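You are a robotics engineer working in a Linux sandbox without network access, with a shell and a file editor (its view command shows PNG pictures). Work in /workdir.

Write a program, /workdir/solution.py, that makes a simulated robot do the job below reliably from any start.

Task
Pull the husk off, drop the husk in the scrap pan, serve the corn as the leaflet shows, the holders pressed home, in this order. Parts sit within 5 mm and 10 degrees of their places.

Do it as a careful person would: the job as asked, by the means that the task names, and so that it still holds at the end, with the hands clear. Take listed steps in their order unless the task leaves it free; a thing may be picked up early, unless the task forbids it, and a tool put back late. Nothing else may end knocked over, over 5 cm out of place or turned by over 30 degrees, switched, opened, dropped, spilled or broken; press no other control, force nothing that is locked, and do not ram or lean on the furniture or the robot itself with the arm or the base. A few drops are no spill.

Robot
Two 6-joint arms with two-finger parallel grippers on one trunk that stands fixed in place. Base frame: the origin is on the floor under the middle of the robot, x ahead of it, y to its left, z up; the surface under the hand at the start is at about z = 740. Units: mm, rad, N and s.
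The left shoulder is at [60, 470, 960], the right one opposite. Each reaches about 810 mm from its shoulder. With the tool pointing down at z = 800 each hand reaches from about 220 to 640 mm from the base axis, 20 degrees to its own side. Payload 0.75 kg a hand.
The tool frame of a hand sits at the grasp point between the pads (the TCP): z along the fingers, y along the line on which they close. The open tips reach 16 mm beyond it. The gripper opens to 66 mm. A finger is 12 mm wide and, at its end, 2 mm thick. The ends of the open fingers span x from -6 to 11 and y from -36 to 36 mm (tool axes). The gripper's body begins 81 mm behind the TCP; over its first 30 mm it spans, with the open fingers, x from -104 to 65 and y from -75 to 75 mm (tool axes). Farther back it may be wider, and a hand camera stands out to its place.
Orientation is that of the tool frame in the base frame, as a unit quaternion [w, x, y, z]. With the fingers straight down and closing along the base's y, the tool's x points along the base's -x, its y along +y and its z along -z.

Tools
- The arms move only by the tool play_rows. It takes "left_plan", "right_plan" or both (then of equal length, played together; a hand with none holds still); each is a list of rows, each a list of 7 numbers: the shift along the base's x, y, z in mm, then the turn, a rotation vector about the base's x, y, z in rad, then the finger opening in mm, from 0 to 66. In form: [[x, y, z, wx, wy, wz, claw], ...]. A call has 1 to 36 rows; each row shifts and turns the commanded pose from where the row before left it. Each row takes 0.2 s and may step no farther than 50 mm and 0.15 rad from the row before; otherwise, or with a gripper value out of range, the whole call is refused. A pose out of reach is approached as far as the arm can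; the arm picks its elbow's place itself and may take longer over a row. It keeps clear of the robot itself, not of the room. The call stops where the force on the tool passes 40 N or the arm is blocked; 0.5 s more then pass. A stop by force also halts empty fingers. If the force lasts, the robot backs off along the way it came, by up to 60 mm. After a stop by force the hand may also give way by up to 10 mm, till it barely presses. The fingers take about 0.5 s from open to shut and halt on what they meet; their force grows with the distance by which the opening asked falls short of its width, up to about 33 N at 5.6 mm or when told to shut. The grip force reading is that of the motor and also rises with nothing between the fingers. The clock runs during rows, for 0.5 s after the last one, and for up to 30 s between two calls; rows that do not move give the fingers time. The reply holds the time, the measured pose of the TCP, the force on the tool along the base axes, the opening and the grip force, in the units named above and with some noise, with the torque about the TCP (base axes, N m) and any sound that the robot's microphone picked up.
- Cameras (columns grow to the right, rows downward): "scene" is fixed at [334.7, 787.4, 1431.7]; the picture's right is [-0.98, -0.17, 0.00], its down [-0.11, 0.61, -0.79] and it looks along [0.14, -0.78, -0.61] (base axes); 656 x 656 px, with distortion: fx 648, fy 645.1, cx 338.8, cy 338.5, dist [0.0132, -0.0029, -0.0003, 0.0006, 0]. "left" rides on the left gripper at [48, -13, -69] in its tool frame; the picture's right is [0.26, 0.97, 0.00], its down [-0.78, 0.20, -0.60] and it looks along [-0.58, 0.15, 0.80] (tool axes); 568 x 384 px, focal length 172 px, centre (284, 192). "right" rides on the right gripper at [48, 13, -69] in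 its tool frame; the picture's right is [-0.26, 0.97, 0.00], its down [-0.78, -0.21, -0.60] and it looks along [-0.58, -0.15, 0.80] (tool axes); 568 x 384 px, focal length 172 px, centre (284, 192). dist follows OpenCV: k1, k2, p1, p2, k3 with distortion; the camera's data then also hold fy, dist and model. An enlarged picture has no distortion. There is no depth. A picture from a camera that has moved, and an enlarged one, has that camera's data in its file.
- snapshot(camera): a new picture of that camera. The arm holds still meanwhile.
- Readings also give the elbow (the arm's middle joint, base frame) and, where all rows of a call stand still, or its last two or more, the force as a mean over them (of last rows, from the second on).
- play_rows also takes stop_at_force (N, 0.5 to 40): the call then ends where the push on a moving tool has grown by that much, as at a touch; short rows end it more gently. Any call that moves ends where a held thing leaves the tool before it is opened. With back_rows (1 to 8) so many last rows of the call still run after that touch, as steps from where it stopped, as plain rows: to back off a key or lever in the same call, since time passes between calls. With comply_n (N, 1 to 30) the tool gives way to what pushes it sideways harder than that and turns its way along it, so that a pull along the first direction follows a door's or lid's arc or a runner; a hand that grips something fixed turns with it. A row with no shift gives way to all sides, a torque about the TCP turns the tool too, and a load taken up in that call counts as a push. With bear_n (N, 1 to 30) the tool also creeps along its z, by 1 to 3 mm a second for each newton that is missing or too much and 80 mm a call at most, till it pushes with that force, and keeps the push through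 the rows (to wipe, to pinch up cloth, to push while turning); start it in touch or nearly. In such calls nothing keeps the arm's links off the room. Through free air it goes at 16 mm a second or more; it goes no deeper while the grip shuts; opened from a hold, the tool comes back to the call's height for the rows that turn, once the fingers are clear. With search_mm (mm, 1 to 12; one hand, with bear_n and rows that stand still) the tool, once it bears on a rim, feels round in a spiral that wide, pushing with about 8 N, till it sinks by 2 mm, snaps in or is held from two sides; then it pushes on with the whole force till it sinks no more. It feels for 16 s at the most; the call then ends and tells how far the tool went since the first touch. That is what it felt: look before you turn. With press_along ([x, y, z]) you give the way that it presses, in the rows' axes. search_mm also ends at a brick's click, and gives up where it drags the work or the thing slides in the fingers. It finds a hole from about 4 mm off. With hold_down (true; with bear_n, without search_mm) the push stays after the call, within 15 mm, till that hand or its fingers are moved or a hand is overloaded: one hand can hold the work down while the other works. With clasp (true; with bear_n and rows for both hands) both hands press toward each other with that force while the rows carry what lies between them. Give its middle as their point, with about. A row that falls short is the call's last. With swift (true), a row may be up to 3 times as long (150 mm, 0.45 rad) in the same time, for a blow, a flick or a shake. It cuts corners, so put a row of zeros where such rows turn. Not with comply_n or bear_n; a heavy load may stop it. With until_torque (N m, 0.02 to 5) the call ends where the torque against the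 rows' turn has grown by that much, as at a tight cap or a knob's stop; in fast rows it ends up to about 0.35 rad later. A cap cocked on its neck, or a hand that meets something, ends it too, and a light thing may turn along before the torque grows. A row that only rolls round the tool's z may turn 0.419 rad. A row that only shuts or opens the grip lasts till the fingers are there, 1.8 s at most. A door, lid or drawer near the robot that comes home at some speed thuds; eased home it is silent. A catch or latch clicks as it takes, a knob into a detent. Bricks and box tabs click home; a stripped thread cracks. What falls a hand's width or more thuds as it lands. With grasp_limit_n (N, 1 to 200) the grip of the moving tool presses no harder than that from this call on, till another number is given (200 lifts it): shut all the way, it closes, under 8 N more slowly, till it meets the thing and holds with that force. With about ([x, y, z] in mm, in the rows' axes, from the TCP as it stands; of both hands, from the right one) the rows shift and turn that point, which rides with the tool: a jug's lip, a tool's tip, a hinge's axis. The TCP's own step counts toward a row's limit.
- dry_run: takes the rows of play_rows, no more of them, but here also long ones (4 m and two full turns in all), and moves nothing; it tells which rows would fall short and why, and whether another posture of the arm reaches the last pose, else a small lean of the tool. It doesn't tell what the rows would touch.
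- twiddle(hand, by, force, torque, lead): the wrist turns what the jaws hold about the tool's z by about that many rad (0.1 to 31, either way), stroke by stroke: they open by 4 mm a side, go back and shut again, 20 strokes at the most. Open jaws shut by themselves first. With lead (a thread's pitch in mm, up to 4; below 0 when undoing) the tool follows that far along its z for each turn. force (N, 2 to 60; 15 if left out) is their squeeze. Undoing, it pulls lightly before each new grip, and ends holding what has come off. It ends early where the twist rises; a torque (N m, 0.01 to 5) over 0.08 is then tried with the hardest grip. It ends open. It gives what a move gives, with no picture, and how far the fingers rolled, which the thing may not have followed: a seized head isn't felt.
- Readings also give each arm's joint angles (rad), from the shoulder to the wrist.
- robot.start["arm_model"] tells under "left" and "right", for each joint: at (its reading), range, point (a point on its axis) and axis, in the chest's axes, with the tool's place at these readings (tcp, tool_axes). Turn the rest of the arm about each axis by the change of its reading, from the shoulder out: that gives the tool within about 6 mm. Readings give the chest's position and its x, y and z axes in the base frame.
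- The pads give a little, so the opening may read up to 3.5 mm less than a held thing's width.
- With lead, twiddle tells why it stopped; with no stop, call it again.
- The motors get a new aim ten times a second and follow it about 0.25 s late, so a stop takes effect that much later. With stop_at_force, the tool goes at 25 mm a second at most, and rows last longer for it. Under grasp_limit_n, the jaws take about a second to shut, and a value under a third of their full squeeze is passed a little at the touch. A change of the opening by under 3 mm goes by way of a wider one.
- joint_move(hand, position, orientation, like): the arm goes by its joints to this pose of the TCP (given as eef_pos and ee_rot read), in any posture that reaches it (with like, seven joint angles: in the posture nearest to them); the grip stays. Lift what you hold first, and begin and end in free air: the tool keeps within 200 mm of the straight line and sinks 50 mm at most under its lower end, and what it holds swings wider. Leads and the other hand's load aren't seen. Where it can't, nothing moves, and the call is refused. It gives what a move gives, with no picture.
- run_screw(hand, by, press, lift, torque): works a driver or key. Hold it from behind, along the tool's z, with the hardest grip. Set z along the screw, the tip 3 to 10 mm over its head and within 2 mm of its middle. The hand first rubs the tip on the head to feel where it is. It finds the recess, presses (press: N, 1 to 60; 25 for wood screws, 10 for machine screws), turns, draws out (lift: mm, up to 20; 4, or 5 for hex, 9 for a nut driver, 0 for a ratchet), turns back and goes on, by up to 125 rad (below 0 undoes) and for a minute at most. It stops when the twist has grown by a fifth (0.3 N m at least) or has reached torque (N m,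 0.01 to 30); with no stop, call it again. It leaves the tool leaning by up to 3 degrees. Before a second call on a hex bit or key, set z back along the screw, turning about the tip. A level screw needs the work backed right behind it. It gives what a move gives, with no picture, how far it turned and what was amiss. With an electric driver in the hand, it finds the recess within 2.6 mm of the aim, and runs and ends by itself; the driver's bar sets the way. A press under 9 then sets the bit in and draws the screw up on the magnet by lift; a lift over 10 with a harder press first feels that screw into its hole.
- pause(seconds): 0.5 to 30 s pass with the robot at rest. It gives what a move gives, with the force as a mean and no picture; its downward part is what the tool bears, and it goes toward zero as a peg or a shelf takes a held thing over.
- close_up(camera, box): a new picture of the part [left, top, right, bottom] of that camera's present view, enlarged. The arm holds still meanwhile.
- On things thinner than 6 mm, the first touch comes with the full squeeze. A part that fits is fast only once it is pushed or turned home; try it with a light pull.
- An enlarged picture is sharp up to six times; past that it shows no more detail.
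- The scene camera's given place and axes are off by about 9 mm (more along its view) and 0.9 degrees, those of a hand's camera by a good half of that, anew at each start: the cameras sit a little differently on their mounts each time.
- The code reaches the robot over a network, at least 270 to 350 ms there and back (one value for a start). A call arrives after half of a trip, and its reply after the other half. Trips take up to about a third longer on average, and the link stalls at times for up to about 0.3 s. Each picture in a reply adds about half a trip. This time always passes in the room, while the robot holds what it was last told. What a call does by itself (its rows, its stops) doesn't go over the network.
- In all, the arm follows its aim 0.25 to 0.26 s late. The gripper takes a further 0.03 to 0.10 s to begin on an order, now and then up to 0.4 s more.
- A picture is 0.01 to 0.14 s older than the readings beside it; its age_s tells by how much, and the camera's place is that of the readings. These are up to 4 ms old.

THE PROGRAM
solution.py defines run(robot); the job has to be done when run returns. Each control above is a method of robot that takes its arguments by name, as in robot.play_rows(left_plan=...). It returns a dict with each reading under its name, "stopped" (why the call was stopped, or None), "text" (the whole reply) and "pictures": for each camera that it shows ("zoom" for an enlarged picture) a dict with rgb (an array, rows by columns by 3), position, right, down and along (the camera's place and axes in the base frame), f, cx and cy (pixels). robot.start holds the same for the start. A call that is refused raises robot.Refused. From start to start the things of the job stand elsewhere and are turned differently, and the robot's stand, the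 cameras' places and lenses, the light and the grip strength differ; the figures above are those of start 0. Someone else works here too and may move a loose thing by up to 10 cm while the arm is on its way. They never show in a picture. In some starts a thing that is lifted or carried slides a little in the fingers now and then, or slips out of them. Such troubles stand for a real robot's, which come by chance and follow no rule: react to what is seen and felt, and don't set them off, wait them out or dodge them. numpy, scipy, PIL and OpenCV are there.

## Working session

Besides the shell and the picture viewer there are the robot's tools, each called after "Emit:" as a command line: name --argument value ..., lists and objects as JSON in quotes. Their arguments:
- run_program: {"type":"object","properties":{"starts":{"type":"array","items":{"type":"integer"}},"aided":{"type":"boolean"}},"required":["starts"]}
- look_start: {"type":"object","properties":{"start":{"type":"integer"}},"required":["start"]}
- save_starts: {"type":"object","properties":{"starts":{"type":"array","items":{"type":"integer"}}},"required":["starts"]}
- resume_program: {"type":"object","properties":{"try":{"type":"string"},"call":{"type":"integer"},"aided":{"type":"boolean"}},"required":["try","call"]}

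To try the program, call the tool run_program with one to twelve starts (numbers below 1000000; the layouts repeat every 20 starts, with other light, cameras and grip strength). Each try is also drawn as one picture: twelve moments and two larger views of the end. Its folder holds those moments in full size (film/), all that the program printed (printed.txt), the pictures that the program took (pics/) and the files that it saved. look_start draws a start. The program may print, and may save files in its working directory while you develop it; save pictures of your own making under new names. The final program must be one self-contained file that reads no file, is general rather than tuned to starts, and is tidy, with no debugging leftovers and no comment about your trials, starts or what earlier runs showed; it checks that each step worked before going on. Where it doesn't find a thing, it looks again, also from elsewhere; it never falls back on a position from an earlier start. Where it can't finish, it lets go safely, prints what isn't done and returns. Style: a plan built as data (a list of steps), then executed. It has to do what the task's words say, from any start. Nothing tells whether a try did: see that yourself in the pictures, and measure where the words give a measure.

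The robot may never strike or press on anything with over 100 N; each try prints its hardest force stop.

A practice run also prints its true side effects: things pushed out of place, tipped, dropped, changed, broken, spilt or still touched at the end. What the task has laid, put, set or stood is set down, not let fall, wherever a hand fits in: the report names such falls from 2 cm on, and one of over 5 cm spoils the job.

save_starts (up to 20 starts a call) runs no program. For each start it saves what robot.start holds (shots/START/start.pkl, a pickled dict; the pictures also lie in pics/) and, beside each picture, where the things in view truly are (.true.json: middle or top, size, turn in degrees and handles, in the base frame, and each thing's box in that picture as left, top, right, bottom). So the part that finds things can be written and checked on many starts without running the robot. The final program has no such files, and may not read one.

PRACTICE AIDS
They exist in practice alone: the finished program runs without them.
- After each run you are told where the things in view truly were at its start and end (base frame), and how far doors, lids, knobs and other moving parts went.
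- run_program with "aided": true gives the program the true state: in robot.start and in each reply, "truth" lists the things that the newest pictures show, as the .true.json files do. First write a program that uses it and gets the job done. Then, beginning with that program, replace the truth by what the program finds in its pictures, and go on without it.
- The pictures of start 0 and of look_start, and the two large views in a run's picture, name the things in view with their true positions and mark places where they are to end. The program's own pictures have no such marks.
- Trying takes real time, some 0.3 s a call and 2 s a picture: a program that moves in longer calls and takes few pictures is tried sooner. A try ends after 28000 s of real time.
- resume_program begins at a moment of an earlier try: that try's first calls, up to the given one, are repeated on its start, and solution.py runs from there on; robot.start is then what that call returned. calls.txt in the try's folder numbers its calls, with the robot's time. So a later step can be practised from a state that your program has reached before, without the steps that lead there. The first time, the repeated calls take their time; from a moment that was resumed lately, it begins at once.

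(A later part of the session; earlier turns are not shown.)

```bash
mkdir -p /workdir/src; cd /workdir/src; cat > a_geom.py <<'E'
import cv2
import numpy as np
from scipy.optimize import least_squares
from scipy.spatial.transform import Rotation

DEG = np.pi / 180
TABLE = 740.0
UP = np.array([0.0, 0.0, 1.0])


class Trouble(Exception):
    """A step did not work out."""


# ---------------------------------------------------------------- geometry

def vec(*values):
    return np.array(values, float)


def unit(v):
    return v / (np.linalg.norm(v, axis=-1, keepdims=True) + 1e-12)


def turn(w):
    return cv2.Rodrigues(np.asarray(w, float))[0]


def rot_y(a):
    c, s = np.cos(a), np.sin(a)
    return np.array([[c, 0, s], [0, 1, 0], [-s, 0, c]])


def rot_z(a):
    c, s = np.cos(a), np.sin(a)
    return np.array([[c, -s, 0], [s, c, 0], [0, 0, 1]])


def rotvec(R):
    return Rotation.from_matrix(R).as_rotvec()


def level(heading):
    """The level unit vector with this heading."""
    return vec(np.cos(heading), np.sin(heading), 0)


def heading_of(v):
    return np.arctan2(v[1], v[0])


def wrap(a):
    return (a + np.pi) % (2 * np.pi) - np.pi


class Pose:
    """A rigid frame: origin p, axes in the columns of R."""

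    def __init__(self, p, R):
        self.p, self.R = np.asarray(p, float), R

    def __mul__(self, other):
        return Pose(self.p + self.R @ other.p, self.R @ other.R)

    def inverse(self):
        return Pose(-self.R.T @ self.p, self.R.T)

    def outer(self, points):
        return np.asarray(points) @ self.R.T + self.p

    def inner(self, points):
        return (np.asarray(points) - self.p) @ self.R

    def shifted(self, d):
        return Pose(self.p + d, self.R)

    def nudged(self, x):
        """Shifted by x[:3] and turned about its own origin by x[3:6]."""
        return Pose(self.p + x[:3], turn(x[3:6]) @ self.R)

    def towards(self, other, t):
        return self.nudged(t * np.r_[other.p - self.p, rotvec(other.R @ self.R.T)])


def tool_axes(heading, lean, bank=0.0, camera_up=True):
    """Fingers lean from straight down toward a heading and are banked about that heading."""
    R = rot_z(heading) @ turn([bank, 0, 0]) @ rot_y(-lean) @ np.diag([1.0, -1.0, -1.0])
    return R if camera_up else R @ rot_z(np.pi)


# ---------------------------------------------------------------- arm model

SHOULDER = {"left": vec(60, 470, 960), "right": vec(60, -470, 960)}
MIRROR = {"left": vec(-1, 1, 1, -1, 1, -1), "right": np.ones(6)}
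UPPER_ARM, FOREARM, HAND = vec(59.55, 0, 300), 300.0, 199.7
JOINT_LOW = vec(-3.05, -1.81, 0.035, -3.05, -1.83, -3.05)
JOINT_HIGH = vec(3.05, 1.22, 3.10, 3.05, 2.19, 3.05)


def arm_frames(side, q):
    """Elbow, wrist and the frames along the arm at joint angles q."""
    q = q * MIRROR[side]
    waist = rot_z(q[0])
    elbow = SHOULDER[side] + waist @ rot_y(q[1]) @ UPPER_ARM
    forearm = waist @ rot_y(q[1] + q[2]) @ rot_z(q[3])
    wrist = elbow + forearm[:, 2] * FOREARM
    R = forearm @ rot_y(q[4]) @ rot_z(q[5])
    return waist, elbow, forearm, wrist, Pose(wrist + R[:, 2] * HAND, R)


def forward(side, q):
    return arm_frames(side, q)[-1]


def inverse(side, pose):
    """Joint angles for a tool pose (elbow up, wrist bent down), or None beyond the reach."""
    w = pose.p - pose.R[:, 2] * HAND - SHOULDER[side]
    d, upper = np.linalg.norm(w), np.linalg.norm(UPPER_ARM)
    if not 100 < d < upper + FOREARM:
        return None
    crank = np.arctan2(UPPER_ARM[0], UPPER_ARM[2])
    first = np.arctan2(np.hypot(w[0], w[1]), w[2]) - np.arccos(
        (upper ** 2 + d ** 2 - FOREARM ** 2) / (2 * upper * d))
    bend = np.pi - np.arccos((upper ** 2 + FOREARM ** 2 - d ** 2) / (2 * upper * FOREARM))
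    M = (rot_z(heading_of(w)) @ rot_y(first + bend)).T @ pose.R
    return MIRROR[side] * vec(heading_of(w), first - crank, bend + crank, np.arctan2(M[1, 2], M[0, 2]),
                              np.arccos(np.clip(M[2, 2], -1, 1)), np.arctan2(M[2, 1], -M[2, 0]))


def joint_torques(side, q, force=None, at=None, load=0.0):
    """Torques (N m) on the joints from a force at a point, or else from gravity with a load (kg) in the hand."""
    waist, elbow, forearm, wrist, tool = arm_frames(side, q)
    shoulder = SHOULDER[side]
    axes = np.array([UP, waist[:, 1], waist[:, 1], forearm[:, 2], forearm[:, 1], tool.R[:, 2]])
    pivots = np.array([shoulder, shoulder, elbow, wrist, wrist, wrist])
    if force is not None:
        pushes = [(force, at, 6)]
    else:
        masses = [(0.8, shoulder + 0.7 * (elbow - shoulder), 2), (0.75, elbow + 0.6 * (wrist - elbow), 3),
                  (0.95, tool.outer([-8, 0, -115]), 6), (load, tool.p, 6)]
        pushes = [(-9.81 * mass * UP, point, joints) for mass, point, joints in masses]
    torques = sum((np.cross(point - pivots, f) * axes).sum(1) * (np.arange(6) < joints)
                  for f, point, joints in pushes)
    return torques * MIRROR[side] / 1000
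E
cat > b_arm.py <<'E'


# ---------------------------------------------------------------- arm control

SAG = vec(0, 2.75, 2.0, 22, 22, 22) / 1000        # rad per N m of gravity
SLACK = vec(4.5, 3.5, 8, 3.2, 3.2, 3.2) / 1000    # rad by which a joint trails its command
SLACK_PER_TORQUE = vec(0, 1.23, 0, 0, 0, 0) / 1000
JOINT_READINGS = [0, 1, 3, 4, 5, 6]


class Arm:
    """One arm: its calibration, its readings, and commands that allow for sag and friction."""

    def __init__(self, side, reply):
        self.side = side
        self.offset = np.zeros(6)      # true joint angles less their readings
        self.drift = np.zeros(6)       # what sag and friction do beyond their model
        self.way = np.zeros(6)         # the way in which each joint last moved
        self.load = 0.0
        self.read(reply)
        self.claw = min(66.0, self.width)
        self.command = self.reading.copy()
        self.mount = self.read_pose.inverse() * View(reply["pictures"][side]).pose

    def read(self, reply):
        w, x, y, z = reply[self.side + "_ee_rot"]
        self.read_pose = Pose(reply[self.side + "_eef_pos"], Rotation.from_quat([x, y, z, w]).as_matrix())
        self.reading = np.array(reply[self.side + "_joint angles"])[JOINT_READINGS]
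        self.width = reply[self.side + "_gripper_width"]
        self.force = np.array(reply[self.side + "_contact_force"])

    @property
    def q(self):
        return self.reading + self.offset

    @property
    def pose(self):
        """Where the tool truly is."""
        return forward(self.side, self.q)

    def solve(self, pose, margin=0.05):
        """True joint angles for a pose, or None if it is not well within reach."""
        q = inverse(self.side, pose)
        if q is None or q[4] < 0.15 or q[2] < 0.3 + margin:
            return None
        read = q - self.offset
        return q if np.all(read > JOINT_LOW + margin) and np.all(read < JOINT_HIGH - margin) else None

    def line(self, *poses, start=None):
        """Joint path that takes the tool in straight lines through these poses."""
        path = [self.q if start is None else start]
        for pose in poses:
            first = forward(self.side, path[-1])
            span = np.linalg.norm(pose.p - first.p) / 12 + np.linalg.norm(rotvec(pose.R @ first.R.T)) / 0.06
            for t in np.linspace(0, 1, int(span) + 2)[1:]:
                q = inverse(self.side, first.towards(pose, t))
                if q is None or np.abs(q - path[-1]).max() > 1.0:
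                    raise Trouble(f"the {self.side} hand cannot follow a line to {pose.p.round()}")
                path.append(q)
        return path

    def lag(self, q, way):
        """How far the command must lie beyond joint angles q while the joints move in these ways."""
        torque = joint_torques(self.side, q, load=self.load)
        return -SAG * torque + way * (SLACK + SLACK_PER_TORQUE * np.abs(torque))

    def timed(self, path, speed):
        """Resamples a joint path into one point a row, easing in and out."""
        dense = [path[0]]
        for q in path[1:]:
            dense += list(np.linspace(dense[-1], q, int(np.abs(q - dense[-1]).max() / 0.05) + 2)[1:])
        poses = [forward(self.side, q) for q in dense]
        steps = [max(np.linalg.norm(b.p - a.p) / (speed / 5), np.linalg.norm(rotvec(b.R @ a.R.T)) / 0.115,
                     np.abs(qb - qa).max() / 0.16, 1e-6)
                 for a, b, qa, qb in zip(poses, poses[1:], dense, dense[1:])]
        rows = np.r_[0, np.cumsum(steps)]
        count = int(np.ceil(rows[-1] + 1.8))
        pace = np.minimum(np.minimum(0.55 * np.arange(1, count + 1), 0.3 * np.arange(count, 0, -1)), 1)
        return [np.array([np.interp(t, rows, column) for column in np.array(dense).T])
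                for t in np.cumsum(pace) / pace.sum() * rows[-1]]

    def commands(self, points):
        """The commanded joint angles that make the arm pass through these true ones."""
        out = []
        for before, q in zip([self.q] + points, points):
            self.way = np.where(np.abs(q - before) > 2e-4, np.sign(q - before), self.way)
            out.append(q - self.offset + self.drift + self.lag(q, self.way))
        return out

    def learn(self, before):
        """After a move through free air: notes what the model missed in the joints that have moved."""
        missed = self.command - self.reading - self.lag(self.q, self.way)
        moved = (self.q - before) * self.way > 0.001
        self.drift = np.clip(np.where(moved, 0.3 * self.drift + 0.7 * missed, self.drift), -0.03, 0.03)

    def rows(self, commands):
        """Rows for play_rows that lead from the present command through these."""
        out = []
        for q in commands:
            a, b = forward(self.side, self.command), forward(self.side, q)
            step = np.r_[b.p - a.p, rotvec(b.R @ a.R.T)]
            parts = int(max(np.linalg.norm(step[:3]) / 49, np.linalg.norm(step[3:]) / 0.148)) + 1
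            out += [[*map(float, step / parts), float(self.claw)]] * parts
            self.command = q
        return out


class Rig:
    """The robot with both arms."""

    def __init__(self, robot):
        self.robot = robot
        self.left, self.right = Arm("left", robot.start), Arm("right", robot.start)
        self.arms = (self.left, self.right)

    def note(self, reply):
        for arm in self.arms:
            arm.read(reply)
        self.reply = reply

    def sync(self, arm, q):
        """Moves by the joints to true angles q, after which the command is known exactly."""
        command = q - arm.offset + arm.lag(q, 0)
        pose = forward(arm.side, command)
        x, y, z, w = Rotation.from_matrix(pose.R).as_quat()
        self.note(self.robot.joint_move(hand=arm.side, position=pose.p.tolist(), orientation=[w, x, y, z],
                                        like=np.insert(command, 2, 0).tolist()))
        arm.command, arm.way = command, np.zeros(6)

    def play(self, commands, hold=0):
        """Plays the commands of one or both arms together; hold adds rows that stand still."""
        plans = {arm: arm.rows(qs) for arm, qs in commands.items()}
        length = max(len(rows) for rows in plans.values()) + hold
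        for arm, rows in plans.items():
            rows += [[0.0] * 6 + [float(arm.claw)]] * (length - len(rows))
        for first in range(0, length, 36):
            self.note(self.robot.play_rows(**{arm.side + "_plan": rows[first:first + 36]
                                              for arm, rows in plans.items()}))
            if self.reply["stopped"]:
                why = self.reply["stopped"]
                for arm in plans:
                    arm.command = arm.reading + arm.drift + arm.lag(arm.q, 0)
                raise Trouble(f"a move was stopped: {why}")

    def follow(self, paths, speed=170, free=True):
        """Takes one or both arms along joint paths; free tells that they touch nothing."""
        before = {arm: arm.q for arm in paths}
        points = {arm: arm.timed(path, speed) for arm, path in paths.items()}
        self.play({arm: arm.commands(qs) for arm, qs in points.items()})
        for arm, qs in points.items():
            if free:
                arm.learn(qs[-4] if len(qs) > 6 else before[arm])

    def move(self, arm, *poses, speed=170, free=True):
        self.follow({arm: arm.line(*poses)}, speed, free)

    def settle(self, arm, pose, within=1.2, tries=4):
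        """Corrects what friction has left of the error to a pose."""
        goal = inverse(arm.side, pose)
        for _ in range(tries):
            if np.linalg.norm(arm.pose.p - pose.p) < within and np.abs(goal - arm.q).max() < 0.015:
                break
            before, error = arm.q, goal - arm.q
            todo = np.abs(error) > vec(1, 1, 1.2, 2.5, 2.5, 5) / 1000
            way = np.where(todo, np.sign(error), arm.way)
            command = arm.command + todo * (error + arm.lag(goal, way) - arm.lag(goal, arm.way))
            arm.way = way
            self.play({arm: [arm.command + (command - arm.command) * t for t in (0.7, 1)]})
            arm.learn(before)

    def grip(self, arm, width):
        """Opens or shuts the fingers and returns the opening."""
        arm.claw = width
        self.play({arm: []}, hold=1)
        return arm.width

    def look(self, arm=None, box=None):
        """A picture from a hand's camera (with its true pose) or from the scene camera."""
        name = arm.side if arm else "scene"
        if box is None:
            picture = self.robot.snapshot(camera=name)["pictures"][name]
        else:
            picture = self.robot.close_up(camera=name, box=[int(b) for b in box])["pictures"]["zoom"]
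        view = View(picture)
        if arm:
            view.arm, view.reading, view.width = arm, arm.reading, arm.width
            view.pose = arm.pose * arm.mount
        return view
E
cat > c_view.py <<'E'


# ---------------------------------------------------------------- pictures

class View:
    """A picture with its camera. The camera's frame has x to the right, y down and z along the view."""

    def __init__(self, picture):
        self.rgb = np.ascontiguousarray(picture["rgb"])
        self.f, self.centre = picture["f"], vec(picture["cx"], picture["cy"])
        self.height, self.breadth = self.rgb.shape[:2]
        if "dist" in picture:
            lens = np.array([[self.f, 0, self.centre[0] - 0.5], [0, picture["fy"], self.centre[1] - 0.5], [0, 0, 1]])
            ideal = lens.copy()
            ideal[1, 1] = self.f
            self.rgb = cv2.undistort(self.rgb, lens, np.array(picture["dist"], float), None, ideal)
        u, _, v = np.linalg.svd(np.stack([picture["right"], picture["down"], picture["along"]], 1))
        self.pose = Pose(picture["position"], u @ v)
        self.image = cv2.GaussianBlur(np.sqrt(self.rgb.astype(np.float32) / 255), (0, 0), 0.7)
        self.arm = None

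    def pixel(self, points):
        """Where points given in the camera's frame are seen."""
        return self.centre + self.f * points[..., :2] / np.maximum(points[..., 2:], 1e-3)

    def project(self, points):
        return self.pixel(self.pose.inner(points))

    def ray(self, pixels):
        flat = (np.asarray(pixels, float) - self.centre) / self.f
        return np.concatenate([flat, np.ones(flat.shape[:-1] + (1,))], -1)

    def on_plane(self, pixels, z):
        """The points at height z that are seen in these pixels."""
        d = self.ray(pixels) @ self.pose.R.T
        return self.pose.p + d * (z - self.pose.p[2]) / np.minimum(d[..., 2:], -1e-3)

    def shows(self, pixels, margin=2):
        return np.all((pixels > margin) & (pixels < vec(self.breadth, self.height) - margin), -1)

    def sample(self, image, pixels):
        at = (np.clip(pixels, -1e4, 1e4) - 0.5).astype(np.float32).reshape(len(pixels), -1, 2)
        values = cv2.remap(image, at[..., 0], at[..., 1], cv2.INTER_LINEAR, borderMode=cv2.BORDER_REPLICATE)
        return values.reshape(pixels.shape[:-1] + image.shape[2:])


def blueness(c):
    return (c[..., 2] - c[..., 0]) / (c.sum(-1) + 0.3)


def segment(a, b, count):
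    """Edge samples (point, tangent) along a straight edge."""
    a, b = vec(*a), vec(*b)
    t = (np.arange(count)[:, None] + 0.5) / count
    return np.hstack([a + (b - a) * t, np.tile(unit(b - a), (count, 1))])


def circle(centre, radius, count):
    """Edge samples along a level circle."""
    a = np.arange(count) * 2 * np.pi / count
    return np.hstack([centre + radius * np.stack([np.cos(a), np.sin(a), 0 * a], 1),
                      np.stack([-np.sin(a), np.cos(a), 0 * a], 1)])


def seen_from(camera, edges):
    return np.hstack([camera.inner(edges[:, :3]), edges[:, 3:] @ camera.R])


def find_edges(view, edges, reach, response):
    """Looks across each edge sample (camera's frame) for the best edge within reach (pixels).

    Returns its pixel, the normal and its strength."""
    at = view.pixel(edges[:, :3])
    along = unit(view.pixel(edges[:, :3] + 0.5 * edges[:, 3:]) - at)
    normal = along[:, ::-1] * [-1, 1]
    span = int(np.ceil(np.max(reach))) + 2
    steps = np.arange(-span, span + 1)
    across = at[:, None] + normal[:, None] * steps[:, None]
    profile = sum(view.sample(view.image, across + along[:, None] * t) for t in (-1.5, 0, 1.5)) / 3
    strength = response(profile) * view.shows(across[:, 1:-1])
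    steps, reach = steps[1:-1], np.broadcast_to(reach, len(edges))[:, None]
    peak = np.zeros(strength.shape, bool)
    peak[:, 1:-1] = (strength[:, 1:-1] >= strength[:, :-2]) & (strength[:, 1:-1] > strength[:, 2:])
    score = np.sqrt(np.maximum(strength, 0)) * peak * np.exp(-1.4 * (steps / reach) ** 2) * (np.abs(steps) <= reach)
    row, best = np.arange(len(edges)), np.clip(score.argmax(1), 1, len(steps) - 2)
    a, b, c = (strength[row, best + k] for k in (-1, 0, 1))
    shift = steps[best] + np.clip(0.5 * (a - c) / np.minimum(a - 2 * b + c, -1e-9), -0.5, 0.5)
    return at + normal * shift[:, None], normal, b * (score[row, best] > 0)


def gauss_newton(residuals, x):
    r = residuals(x)
    J = np.stack([(residuals(x + 1e-4 * e) - r) / 1e-4 for e in np.eye(len(x))], 1)
    return x - np.linalg.lstsq(J, r, rcond=None)[0]


class EdgeFit:
    """Fits a model to the edges in a picture.

    model(x) gives edge samples in the camera's frame; each x is a priori 0 give or take 1.
    usable(x) tells which samples can be seen; reaches are the search widths in mm, round by round."""

    def __init__(self, view, model, x, reaches, response, usable=None, faint=0.015):
        self.x, self.share, self.score = np.array(x, float), 0.0, 0.0
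        for mm in reaches:
            edges = model(self.x)
            use = (edges[:, 2] > 15) & view.shows(view.pixel(edges[:, :3]), 3)
            self.index = np.flatnonzero(use if usable is None else use & usable(self.x))
            if len(self.index) < 6:
                self.share = self.score = 0.0
                self.good = np.zeros(len(self.index), bool)
                return
            reach = np.clip(mm * view.f / edges[self.index, 2], 2, 40)
            self.at, self.normal, strength = find_edges(view, edges[self.index], reach, response)
            trust = np.clip((strength - faint) / (3.3 * faint), 0, 1)

            def misses(x):
                return ((view.pixel(model(x)[self.index, :3]) - self.at) * self.normal).sum(1)

            for _ in range(3):
                weight = np.sqrt(trust) / (1 + (misses(self.x) / (0.3 * reach)) ** 2)
                self.x = gauss_newton(lambda x: np.r_[weight * misses(x), x], self.x)
            miss = np.abs(misses(self.x)) / reach
            self.good = (trust > 0.3) & (miss < 0.5)
            self.score = (trust * np.exp(-4 * miss ** 2)).sum()
            self.share = self.score / len(self.index)


# ---------------------------------------------------------------- the fingers in their own camera

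TIP_Z, TIP_X = 16.0, (-2.4, 7.9)
GAP_PER_WIDTH = 1.037


def finger_edges(width):
    edges = []
    for s in (-1, 1):
        y = s * width / 2 * GAP_PER_WIDTH
        back, front = vec(TIP_X[0], y, TIP_Z), vec(TIP_X[1], y + s * 1.74, TIP_Z)
        edges += [segment(back, (TIP_X[1], y, TIP_Z), 8),
                  segment(front, front + 22 * vec(0.199, s * 0.444, -1), 14),
                  segment(back, back + 22 * vec(-0.346, s * 0.094, -1), 14)]
    return np.vstack(edges)


def finger_mask(view, grow=2.0):
    """Pixels that the hand's own fingers and rail hide."""
    mask = np.zeros((view.height, view.breadth), np.uint8)
    if view.arm is None:
        return mask > 0
    sections = [(TIP_Z, -2.4, 7.9, 0, 1.8), (-32, -19, 17.5, 2, 24), (-40, -22, 29, 2, 28), (-58, -24, 29, 2, 30)]
    for s in (-1, 1):
        for pair in zip(sections, sections[1:]):
            corners = np.array([(x, s * (view.width / 2 * GAP_PER_WIDTH + y), z + grow * (z > 0))
                                for z, x0, x1, y0, y1 in pair
                                for x in (x0 - grow, x1 + grow) for y in (y0 - grow, y1 + grow)])
            pixels = np.clip(view.pixel(view.arm.mount.inner(corners)), -5000, 5000)
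            cv2.fillConvexPoly(mask, cv2.convexHull(pixels.astype(np.int32)), 1)
    return mask > 0


def calibrate_mount(view):
    """Finds where the camera sits from its picture of the open fingers before the server."""
    given, edges = view.arm.mount, finger_edges(view.width)
    spread = vec(8, 8, 10, 0.004, 0.004, 0.008)
    blue = cv2.GaussianBlur(view.image[..., 2], (0, 0), 2.5)
    slope = np.hypot(cv2.Sobel(blue, -1, 1, 0), cv2.Sobel(blue, -1, 0, 1)) * (cv2.erode(blue, np.ones((11, 11))) < 0.6)
    grid = np.stack(np.meshgrid(*[np.arange(-n, n + 1, 1.5) for n in (18, 15, 27)]), -1).reshape(-1, 3)
    pixels = view.pixel(given.inner(edges[None, :, :3] - grid[:, None]))
    scores = np.sqrt(view.sample(slope, pixels) * view.shows(pixels)).mean(1)

    def response(profile):
        b = profile[..., 2]
        return np.abs(b[:, 2:] - b[:, :-2]) * (np.minimum(b[:, 2:], b[:, :-2]) < 0.65)

    fits = [EdgeFit(view, lambda x: seen_from(given.nudged(x * spread), edges), np.r_[grid[i], 0, 0, 0] / spread,
                    (3, 1.5, 0.7, 0.5), response, faint=0.03) for i in np.argsort(-scores)[:4]]
    fit = max(fits, key=lambda f: f.score)
    return given.nudged(fit.x * spread) if fit.score > 0.6 * len(edges) else None
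E
cat > d_server.py <<'E'


# ---------------------------------------------------------------- the server
# Its frame lies on the table under its middle; x points to the ring and y along the grooves.

GROOVES = -127.0 + 65 * np.arange(4)
GROOVE_TOP, GROOVE_FLOOR, GROOVE_END = 22.35, 10.8, 85.1      # half widths and half length
PLATE_Z, LIP_Z, RIB_Z = 8.2, 13.0, 18.0
PLATE_X, PLATE_Y, RIBS_END = 162.0, 91.7, 103.4
RING_X, RING_IN, RING_OUT, RING_Z = 134.2, 23.7, 27.8, 15.3


def server_edges():
    tops = np.r_[-PLATE_X, (GROOVES[:, None] + [-GROOVE_TOP, GROOVE_TOP]).ravel(), RIBS_END]
    at_lip = np.interp(LIP_Z, [PLATE_Z, RIB_Z], [GROOVE_FLOOR, GROOVE_TOP])
    edges = [segment((x, -83, RIB_Z), (x, 83, RIB_Z), 24) for x in tops]
    edges += [circle(vec(RING_X, 0, RING_Z), radius, 24) for radius in (RING_IN, RING_OUT)]
    for s in (-1, 1):
        end, side = s * GROOVE_END, s * PLATE_Y
        for x in GROOVES:
            edges += [segment((x + s * GROOVE_FLOOR, -81, PLATE_Z), (x + s * GROOVE_FLOOR, 81, PLATE_Z), 24),
                      segment((x - GROOVE_FLOOR, end, LIP_Z), (x + GROOVE_FLOOR, end, LIP_Z), 5)]
            edges += [segment((x + t * GROOVE_TOP, end, RIB_Z), (x + t * at_lip, end, LIP_Z), 2) for t in (-1, 1)]
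        edges += [segment((a + 1, end, RIB_Z), (b - 1, end, RIB_Z), 5) for a, b in tops.reshape(-1, 2)]
        edges += [segment((6 - PLATE_X, side, LIP_Z), (RIBS_END - 2, side, LIP_Z), 40),
                  segment((14 - PLATE_X, side, 0.5), (PLATE_X - 32, side, 0.5), 40),
                  segment((RIBS_END + 3, side, PLATE_Z), (PLATE_X - 32, side, PLATE_Z), 5),
                  segment((PLATE_X, s * 30, PLATE_Z), (PLATE_X, s * 60, PLATE_Z), 6)]
    return np.vstack(edges)


SERVER_EDGES = server_edges()


def server_height(x, y):
    off_groove = np.abs(x - GROOVES[np.clip(np.round((x - GROOVES[0]) / 65), 0, 3).astype(int)])
    plate = (np.abs(x) < PLATE_X) & (np.abs(y) < PLATE_Y)
    ribbed = plate & (x < RIBS_END)
    ribs = np.interp(off_groove, [GROOVE_FLOOR, GROOVE_TOP], [PLATE_Z, RIB_Z])
    height = np.where(ribbed, np.where(np.abs(y) < GROOVE_END, ribs, LIP_Z), plate * PLATE_Z)
    r = np.hypot(x - RING_X, y)
    return np.where((r > RING_IN) & (r < RING_OUT), RING_Z, height)


def server_response(profile):
    """Colour steps with the server's blue on one side, and no finger on the other."""
    wide = np.pad(profile, ((0, 0), (1, 1), (0, 0)), "edge")
    blue = blueness(wide)
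    finger = (wide.mean(-1) < 0.5) & (np.abs(blue) < 0.035)
    fitting = (np.maximum(blue[:, :-4], blue[:, 4:]) > 0.05) & ~finger[:, :-4] & ~finger[:, 4:]
    return np.linalg.norm(profile[:, 2:] - profile[:, :-2], axis=-1) * fitting


def fit_server(view, camera, x, reaches=(5, 3, 2, 1.2)):
    """Edge fit of the server; camera(x) is the camera's pose in the server's frame."""
    hidden = finger_mask(view).astype(np.float32)

    def usable(x):
        eye = camera(x)
        points = SERVER_EDGES[:, :3]
        sight = points[:, None] + unit(eye.p - points)[:, None] * np.arange(1.5, 30, 1.5)[:, None]
        free = np.all(sight[..., 2] > server_height(sight[..., 0], sight[..., 1]) - 0.01, 1)
        return free & (view.sample(hidden, view.pixel(eye.inner(points))) < 0.5)

    fit = EdgeFit(view, lambda x: seen_from(camera(x), SERVER_EDGES), x, reaches, server_response, usable)
    fit.camera = camera(fit.x)
    return fit


def server_outline(view):
    """Rays (camera's frame) to where the server's blue borders on the table."""
    blue = blueness(view.image)
    mask = cv2.morphologyEx(((blue > 0.06) & ~finger_mask(view, 0)).astype(np.uint8), cv2.MORPH_OPEN, np.ones((3, 3)))
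    rows, columns = np.indices(mask.shape)
    ground = view.on_plane(np.stack([columns, rows], -1) + 0.5, TABLE + 10)
    mask &= (np.abs(ground[..., 0] - 470) < 290) & (np.abs(ground[..., 1]) < 450)
    _, labels, stats, _ = cv2.connectedComponentsWithStats(mask)
    mask = np.isin(labels, 1 + np.flatnonzero(stats[1:, 4] > 150)).astype(np.uint8)
    wood = cv2.dilate((blue < -0.04).astype(np.uint8), np.ones((5, 5)))
    border = (mask - cv2.erode(mask, np.ones((3, 3)))) & wood
    return view.ray(np.argwhere(border)[::2, ::-1] + 0.5), ground[mask > 0]


def match_outline(rays, camera, x):
    """Adjusts x until the rays from camera(x) meet the server's outline."""
    def residuals(x):
        eye = camera(x)
        d = rays @ eye.R.T
        points = eye.p + d * ((PLATE_Z - eye.p[2]) / np.minimum(d[:, 2], -0.05))[:, None]
        radius = np.where(points[:, 0] > 0, 30, 5)
        out = np.abs(points[:, :2]) - [PLATE_X, PLATE_Y] + radius[:, None]
        return np.r_[(np.linalg.norm(np.maximum(out, 0), axis=1) + np.minimum(out.max(1), 0) - radius) / 3, 3 * x]

    for scale in (6, 2, 1):
        x = least_squares(residuals, x, loss="cauchy", f_scale=scale, max_nfev=30).x
    return x


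def planar(x, y, yaw):
    return Pose(vec(x, y, TABLE), rot_z(yaw))


def seek_server(view, guess=None, doubt=1.0):
    """Finds the server in a picture whose camera's pose is in some doubt. Returns the fit, or None."""
    rays, ground = server_outline(view)
    if len(rays) < 40:
        return None
    if guess is None:
        hull = cv2.convexHull(ground[:, :2].astype(np.float32))
        (x, y), (a, b), angle = cv2.minAreaRect(hull)
        yaw = (angle + (0 if a > b else 90) + 90) % 180 - 90
        guess = planar(x, y, yaw * DEG)
    spread = np.r_[40, 40, 0.2, doubt * vec(10, 10, 10, 0.05, 0.05, 0.05)]

    def camera(x):
        x = x * spread
        return (guess * Pose(vec(x[0], x[1], 0), rot_z(x[2]))).inverse() * view.pose.nudged(x[3:])

    x = match_outline(rays, camera, np.zeros(9))
    trials = [x + vec(dx, 0, 0, 0, 0, dz, 0, 0, 0) / spread for dx in (0, -7, 7) for dz in (0, -6 * doubt, 6 * doubt)]
    best = max((fit_server(view, camera, x, (5, 3, 2)) for x in trials), key=lambda f: f.score)
    fit = fit_server(view, camera, best.x, (2, 1.2))
    fit.server = guess * Pose(vec(*(fit.x * spread)[:2], 0), rot_z(fit.x[2] * spread[2]))
    return fit if fit.share > 0.4 and fit.score > 100 else None


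def adjust_arms(sightings, server):
    """Finds the joint offsets and the server's pose that agree with all (view, fit) sightings of it."""
    arms = list(dict.fromkeys(view.arm for view, _ in sightings))
    spread = np.r_[vec(1.2, 1.2, 1.2, 2.5, 2.5, 2.5) * DEG, 0.7, 0.7, 0.7, 0.003, 0.003, 0.005]

    def unpack(x):
        return (server * Pose(vec(50 * x[0], 50 * x[1], 0), rot_z(0.2 * x[2])),
                {arm: x[3 + 12 * i:15 + 12 * i] * spread for i, arm in enumerate(arms)})

    def residuals(x):
        place, errors = unpack(x)
        out = [x]
        for view, fit in sightings:
            arm, error = view.arm, errors[view.arm]
            camera = place.inverse() * forward(arm.side, view.reading + error[:6]) * arm.mount.nudged(error[6:])
            pixels = view.pixel(camera.inner(SERVER_EDGES[fit.index[fit.good], :3]))
            out.append(((pixels - fit.at[fit.good]) * fit.normal[fit.good]).sum(1) / 3)
        return np.concatenate(out)

    x = np.zeros(3 + 12 * len(arms))
    for _ in range(5):
        x = gauss_newton(residuals, x)
    place, errors = unpack(x)
    for arm in arms:
        arm.offset, arm.mount = errors[arm][:6], arm.mount.nudged(errors[arm][6:])
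    return place, 3 * residuals(x)[len(x):].std()
E
cat > ../dev/t7.py <<'E'
import pickle,glob,time
exec(''.join(open(f).read() for f in sorted(glob.glob('/workdir/src/[a-d]_*.py'))))
np.set_printoptions(precision=2,suppress=True,linewidth=200)
import json
for st in range(20):
    s=pickle.load(open(f'/workdir/shots/{st}/start.pkl','rb')); v=View(s['pictures']['scene']); t=time.time(); f=seek_server(v,doubt=.4)
    T=[t for t in json.load(open(f'/workdir/shots/{st}/pics/000_scene.true.json'))['things'] if t['name']=='corn server']
    print(st,f and (f.server.p[:2]-T[0]['centre'][:2],round(heading_of(f.server.R[:,0])/DEG-T[0]['yaw']-90,1),round(f.share,2),int(f.score)),round(time.time()-t,1))
for st in range(4):
    s=pickle.load(open(f'/workdir/shots/{st}/start.pkl','rb')); S=[]; ims=[]
    for h in('left','right'):
        arm=Arm(h,s); given=arm.mount
        def load(n):
            d=pickle.load(open(f'/workdir/runs/006_start{st}/{h}{n}.pkl','rb')); arm.read(d['last']); v=View(d['pic']); v.arm,v.reading,v.width=arm,arm.reading,arm.width; v.pose=arm.pose*arm.mount; return v
        m=calibrate_mount(load('f66')); print(h,m.p-given.p,rotvec(m.R@given.R.T)/DEG); arm.mount=m
        for k in(0,4,8,13):
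            v=load(k); f=seek_server(v,S[0][1].server if S else None)
            if f: S.append((v,f))
            else: print('miss',h,k)
        im=v.rgb.copy(); im[finger_mask(v,0),0]=160; ims.append(im)
        v=load('f17'); im=v.rgb.copy(); im[finger_mask(v,0),0]=160; ims.append(im)
    p,rms=adjust_arms(S,S[0][1].server); print(st,p.p,heading_of(p.R[:,0])/DEG,rms,[round(f.share,2) for v,f in S],[(a.offset/DEG) for a in (S[0][0].arm,S[-1][0].arm)])
cv2.imwrite('/workdir/dev/m1.png',np.vstack([np.hstack(ims[:2]),np.hstack(ims[2:])])[:,:,::-1])
E
python3 ../dev/t7.py
```

```text
0 None 0.0
1 (array([ 20.03, -28.52]), np.float64(0.8), np.float64(0.54), 404) 0.2
2 None 0.0
3 None 0.0
4 None 0.0
5 None 0.0
6 None 0.0
7 None 0.0
8 None 0.0
9 None 0.0
10 None 0.0
11 (array([ 3.5 , -8.53]), np.float64(-0.5), np.float64(0.62), 457) 0.2
12 None 0.0
13 None 0.0
14 None 0.0
15 None 0.0
16 None 0.0
17 (array([26.94, 15.63]), np.float64(1.3), np.float64(0.52), 383) 0.2
18 None 0.0
19 None 0.0
left [ 3.64 -5.38 -8.44] [ 0.06 -0.04 -0.88]
miss left 0
miss left 4
miss left 8
right [ 0.86 -0.28 -6.15] [ 0.16 -0.08 -0.45]
0 [456.16 -28.54 740.  ] 3.2032042491609007 0.9905832102220153 [np.float64(0.71), np.float64(0.78), np.float64(0.81), np.float64(0.73), np.float64(0.83)] [array([ 0.93,  0.06, -0.08, -2.68,  0.15, -0.68]), array([ 0.12, -0.13,  0.28,  0.34, -1.27,  0.86])]
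left [-7.02  5.41  2.37] [-0.04 -0.05  0.07]
right [-1.43  5.06  5.28] [ 0.08  0.05 -0.26]
1 [451.3    6.94 740.  ] -3.260824308337482 0.9243007282436064 [np.float64(0.83), np.float64(0.61), np.float64(0.71), np.float64(0.72), np.float64(0.77), np.float64(0.73), np.float64(0.66), np.float64(0.81)] [array([-0.79,  0.33, -0.86,  2.44,  2.13,  1.54]), array([ 0.35, -0.19,  0.41, -1.49,  0.92,  0.09])]
left [  9.55   0.16 -17.88] [-0.13 -0.    0.56]
miss left 0
right [ 0.08 -0.61 -2.89] [ 0.04 -0.03  0.21]
miss right 8
2 [429.92  15.11 740.  ] 3.5783910273105954 1.1588228692804563 [np.float64(0.71), np.float64(0.81), np.float64(0.74), np.float64(0.8), np.float64(0.78), np.float64(0.71)] [array([-0.69, -0.41,  1.13, -0.63,  1.79, -0.98]), array([ 0.05,  0.14, -0.36,  3.25, -1.74,  0.67])]
left [-8.46 -1.34  6.76] [ 0.04 -0.11 -0.45]
right [ 11.64   5.01 -17.79] [-0.05  0.01  0.17]
3 [446.26  14.55 740.  ] -9.825668977096944 0.7503831152281846 [np.float64(0.89), np.float64(0.61), np.float64(0.67), np.float64(0.84), np.float64(0.8), np.float64(0.77), np.float64(0.77), np.float64(0.8)] [array([-0.26,  0.22, -0.71,  1.73,  2.55, -0.47]), array([ 1.09, -0.17,  0.62, -2.68,  1.47,  0.49])]
```

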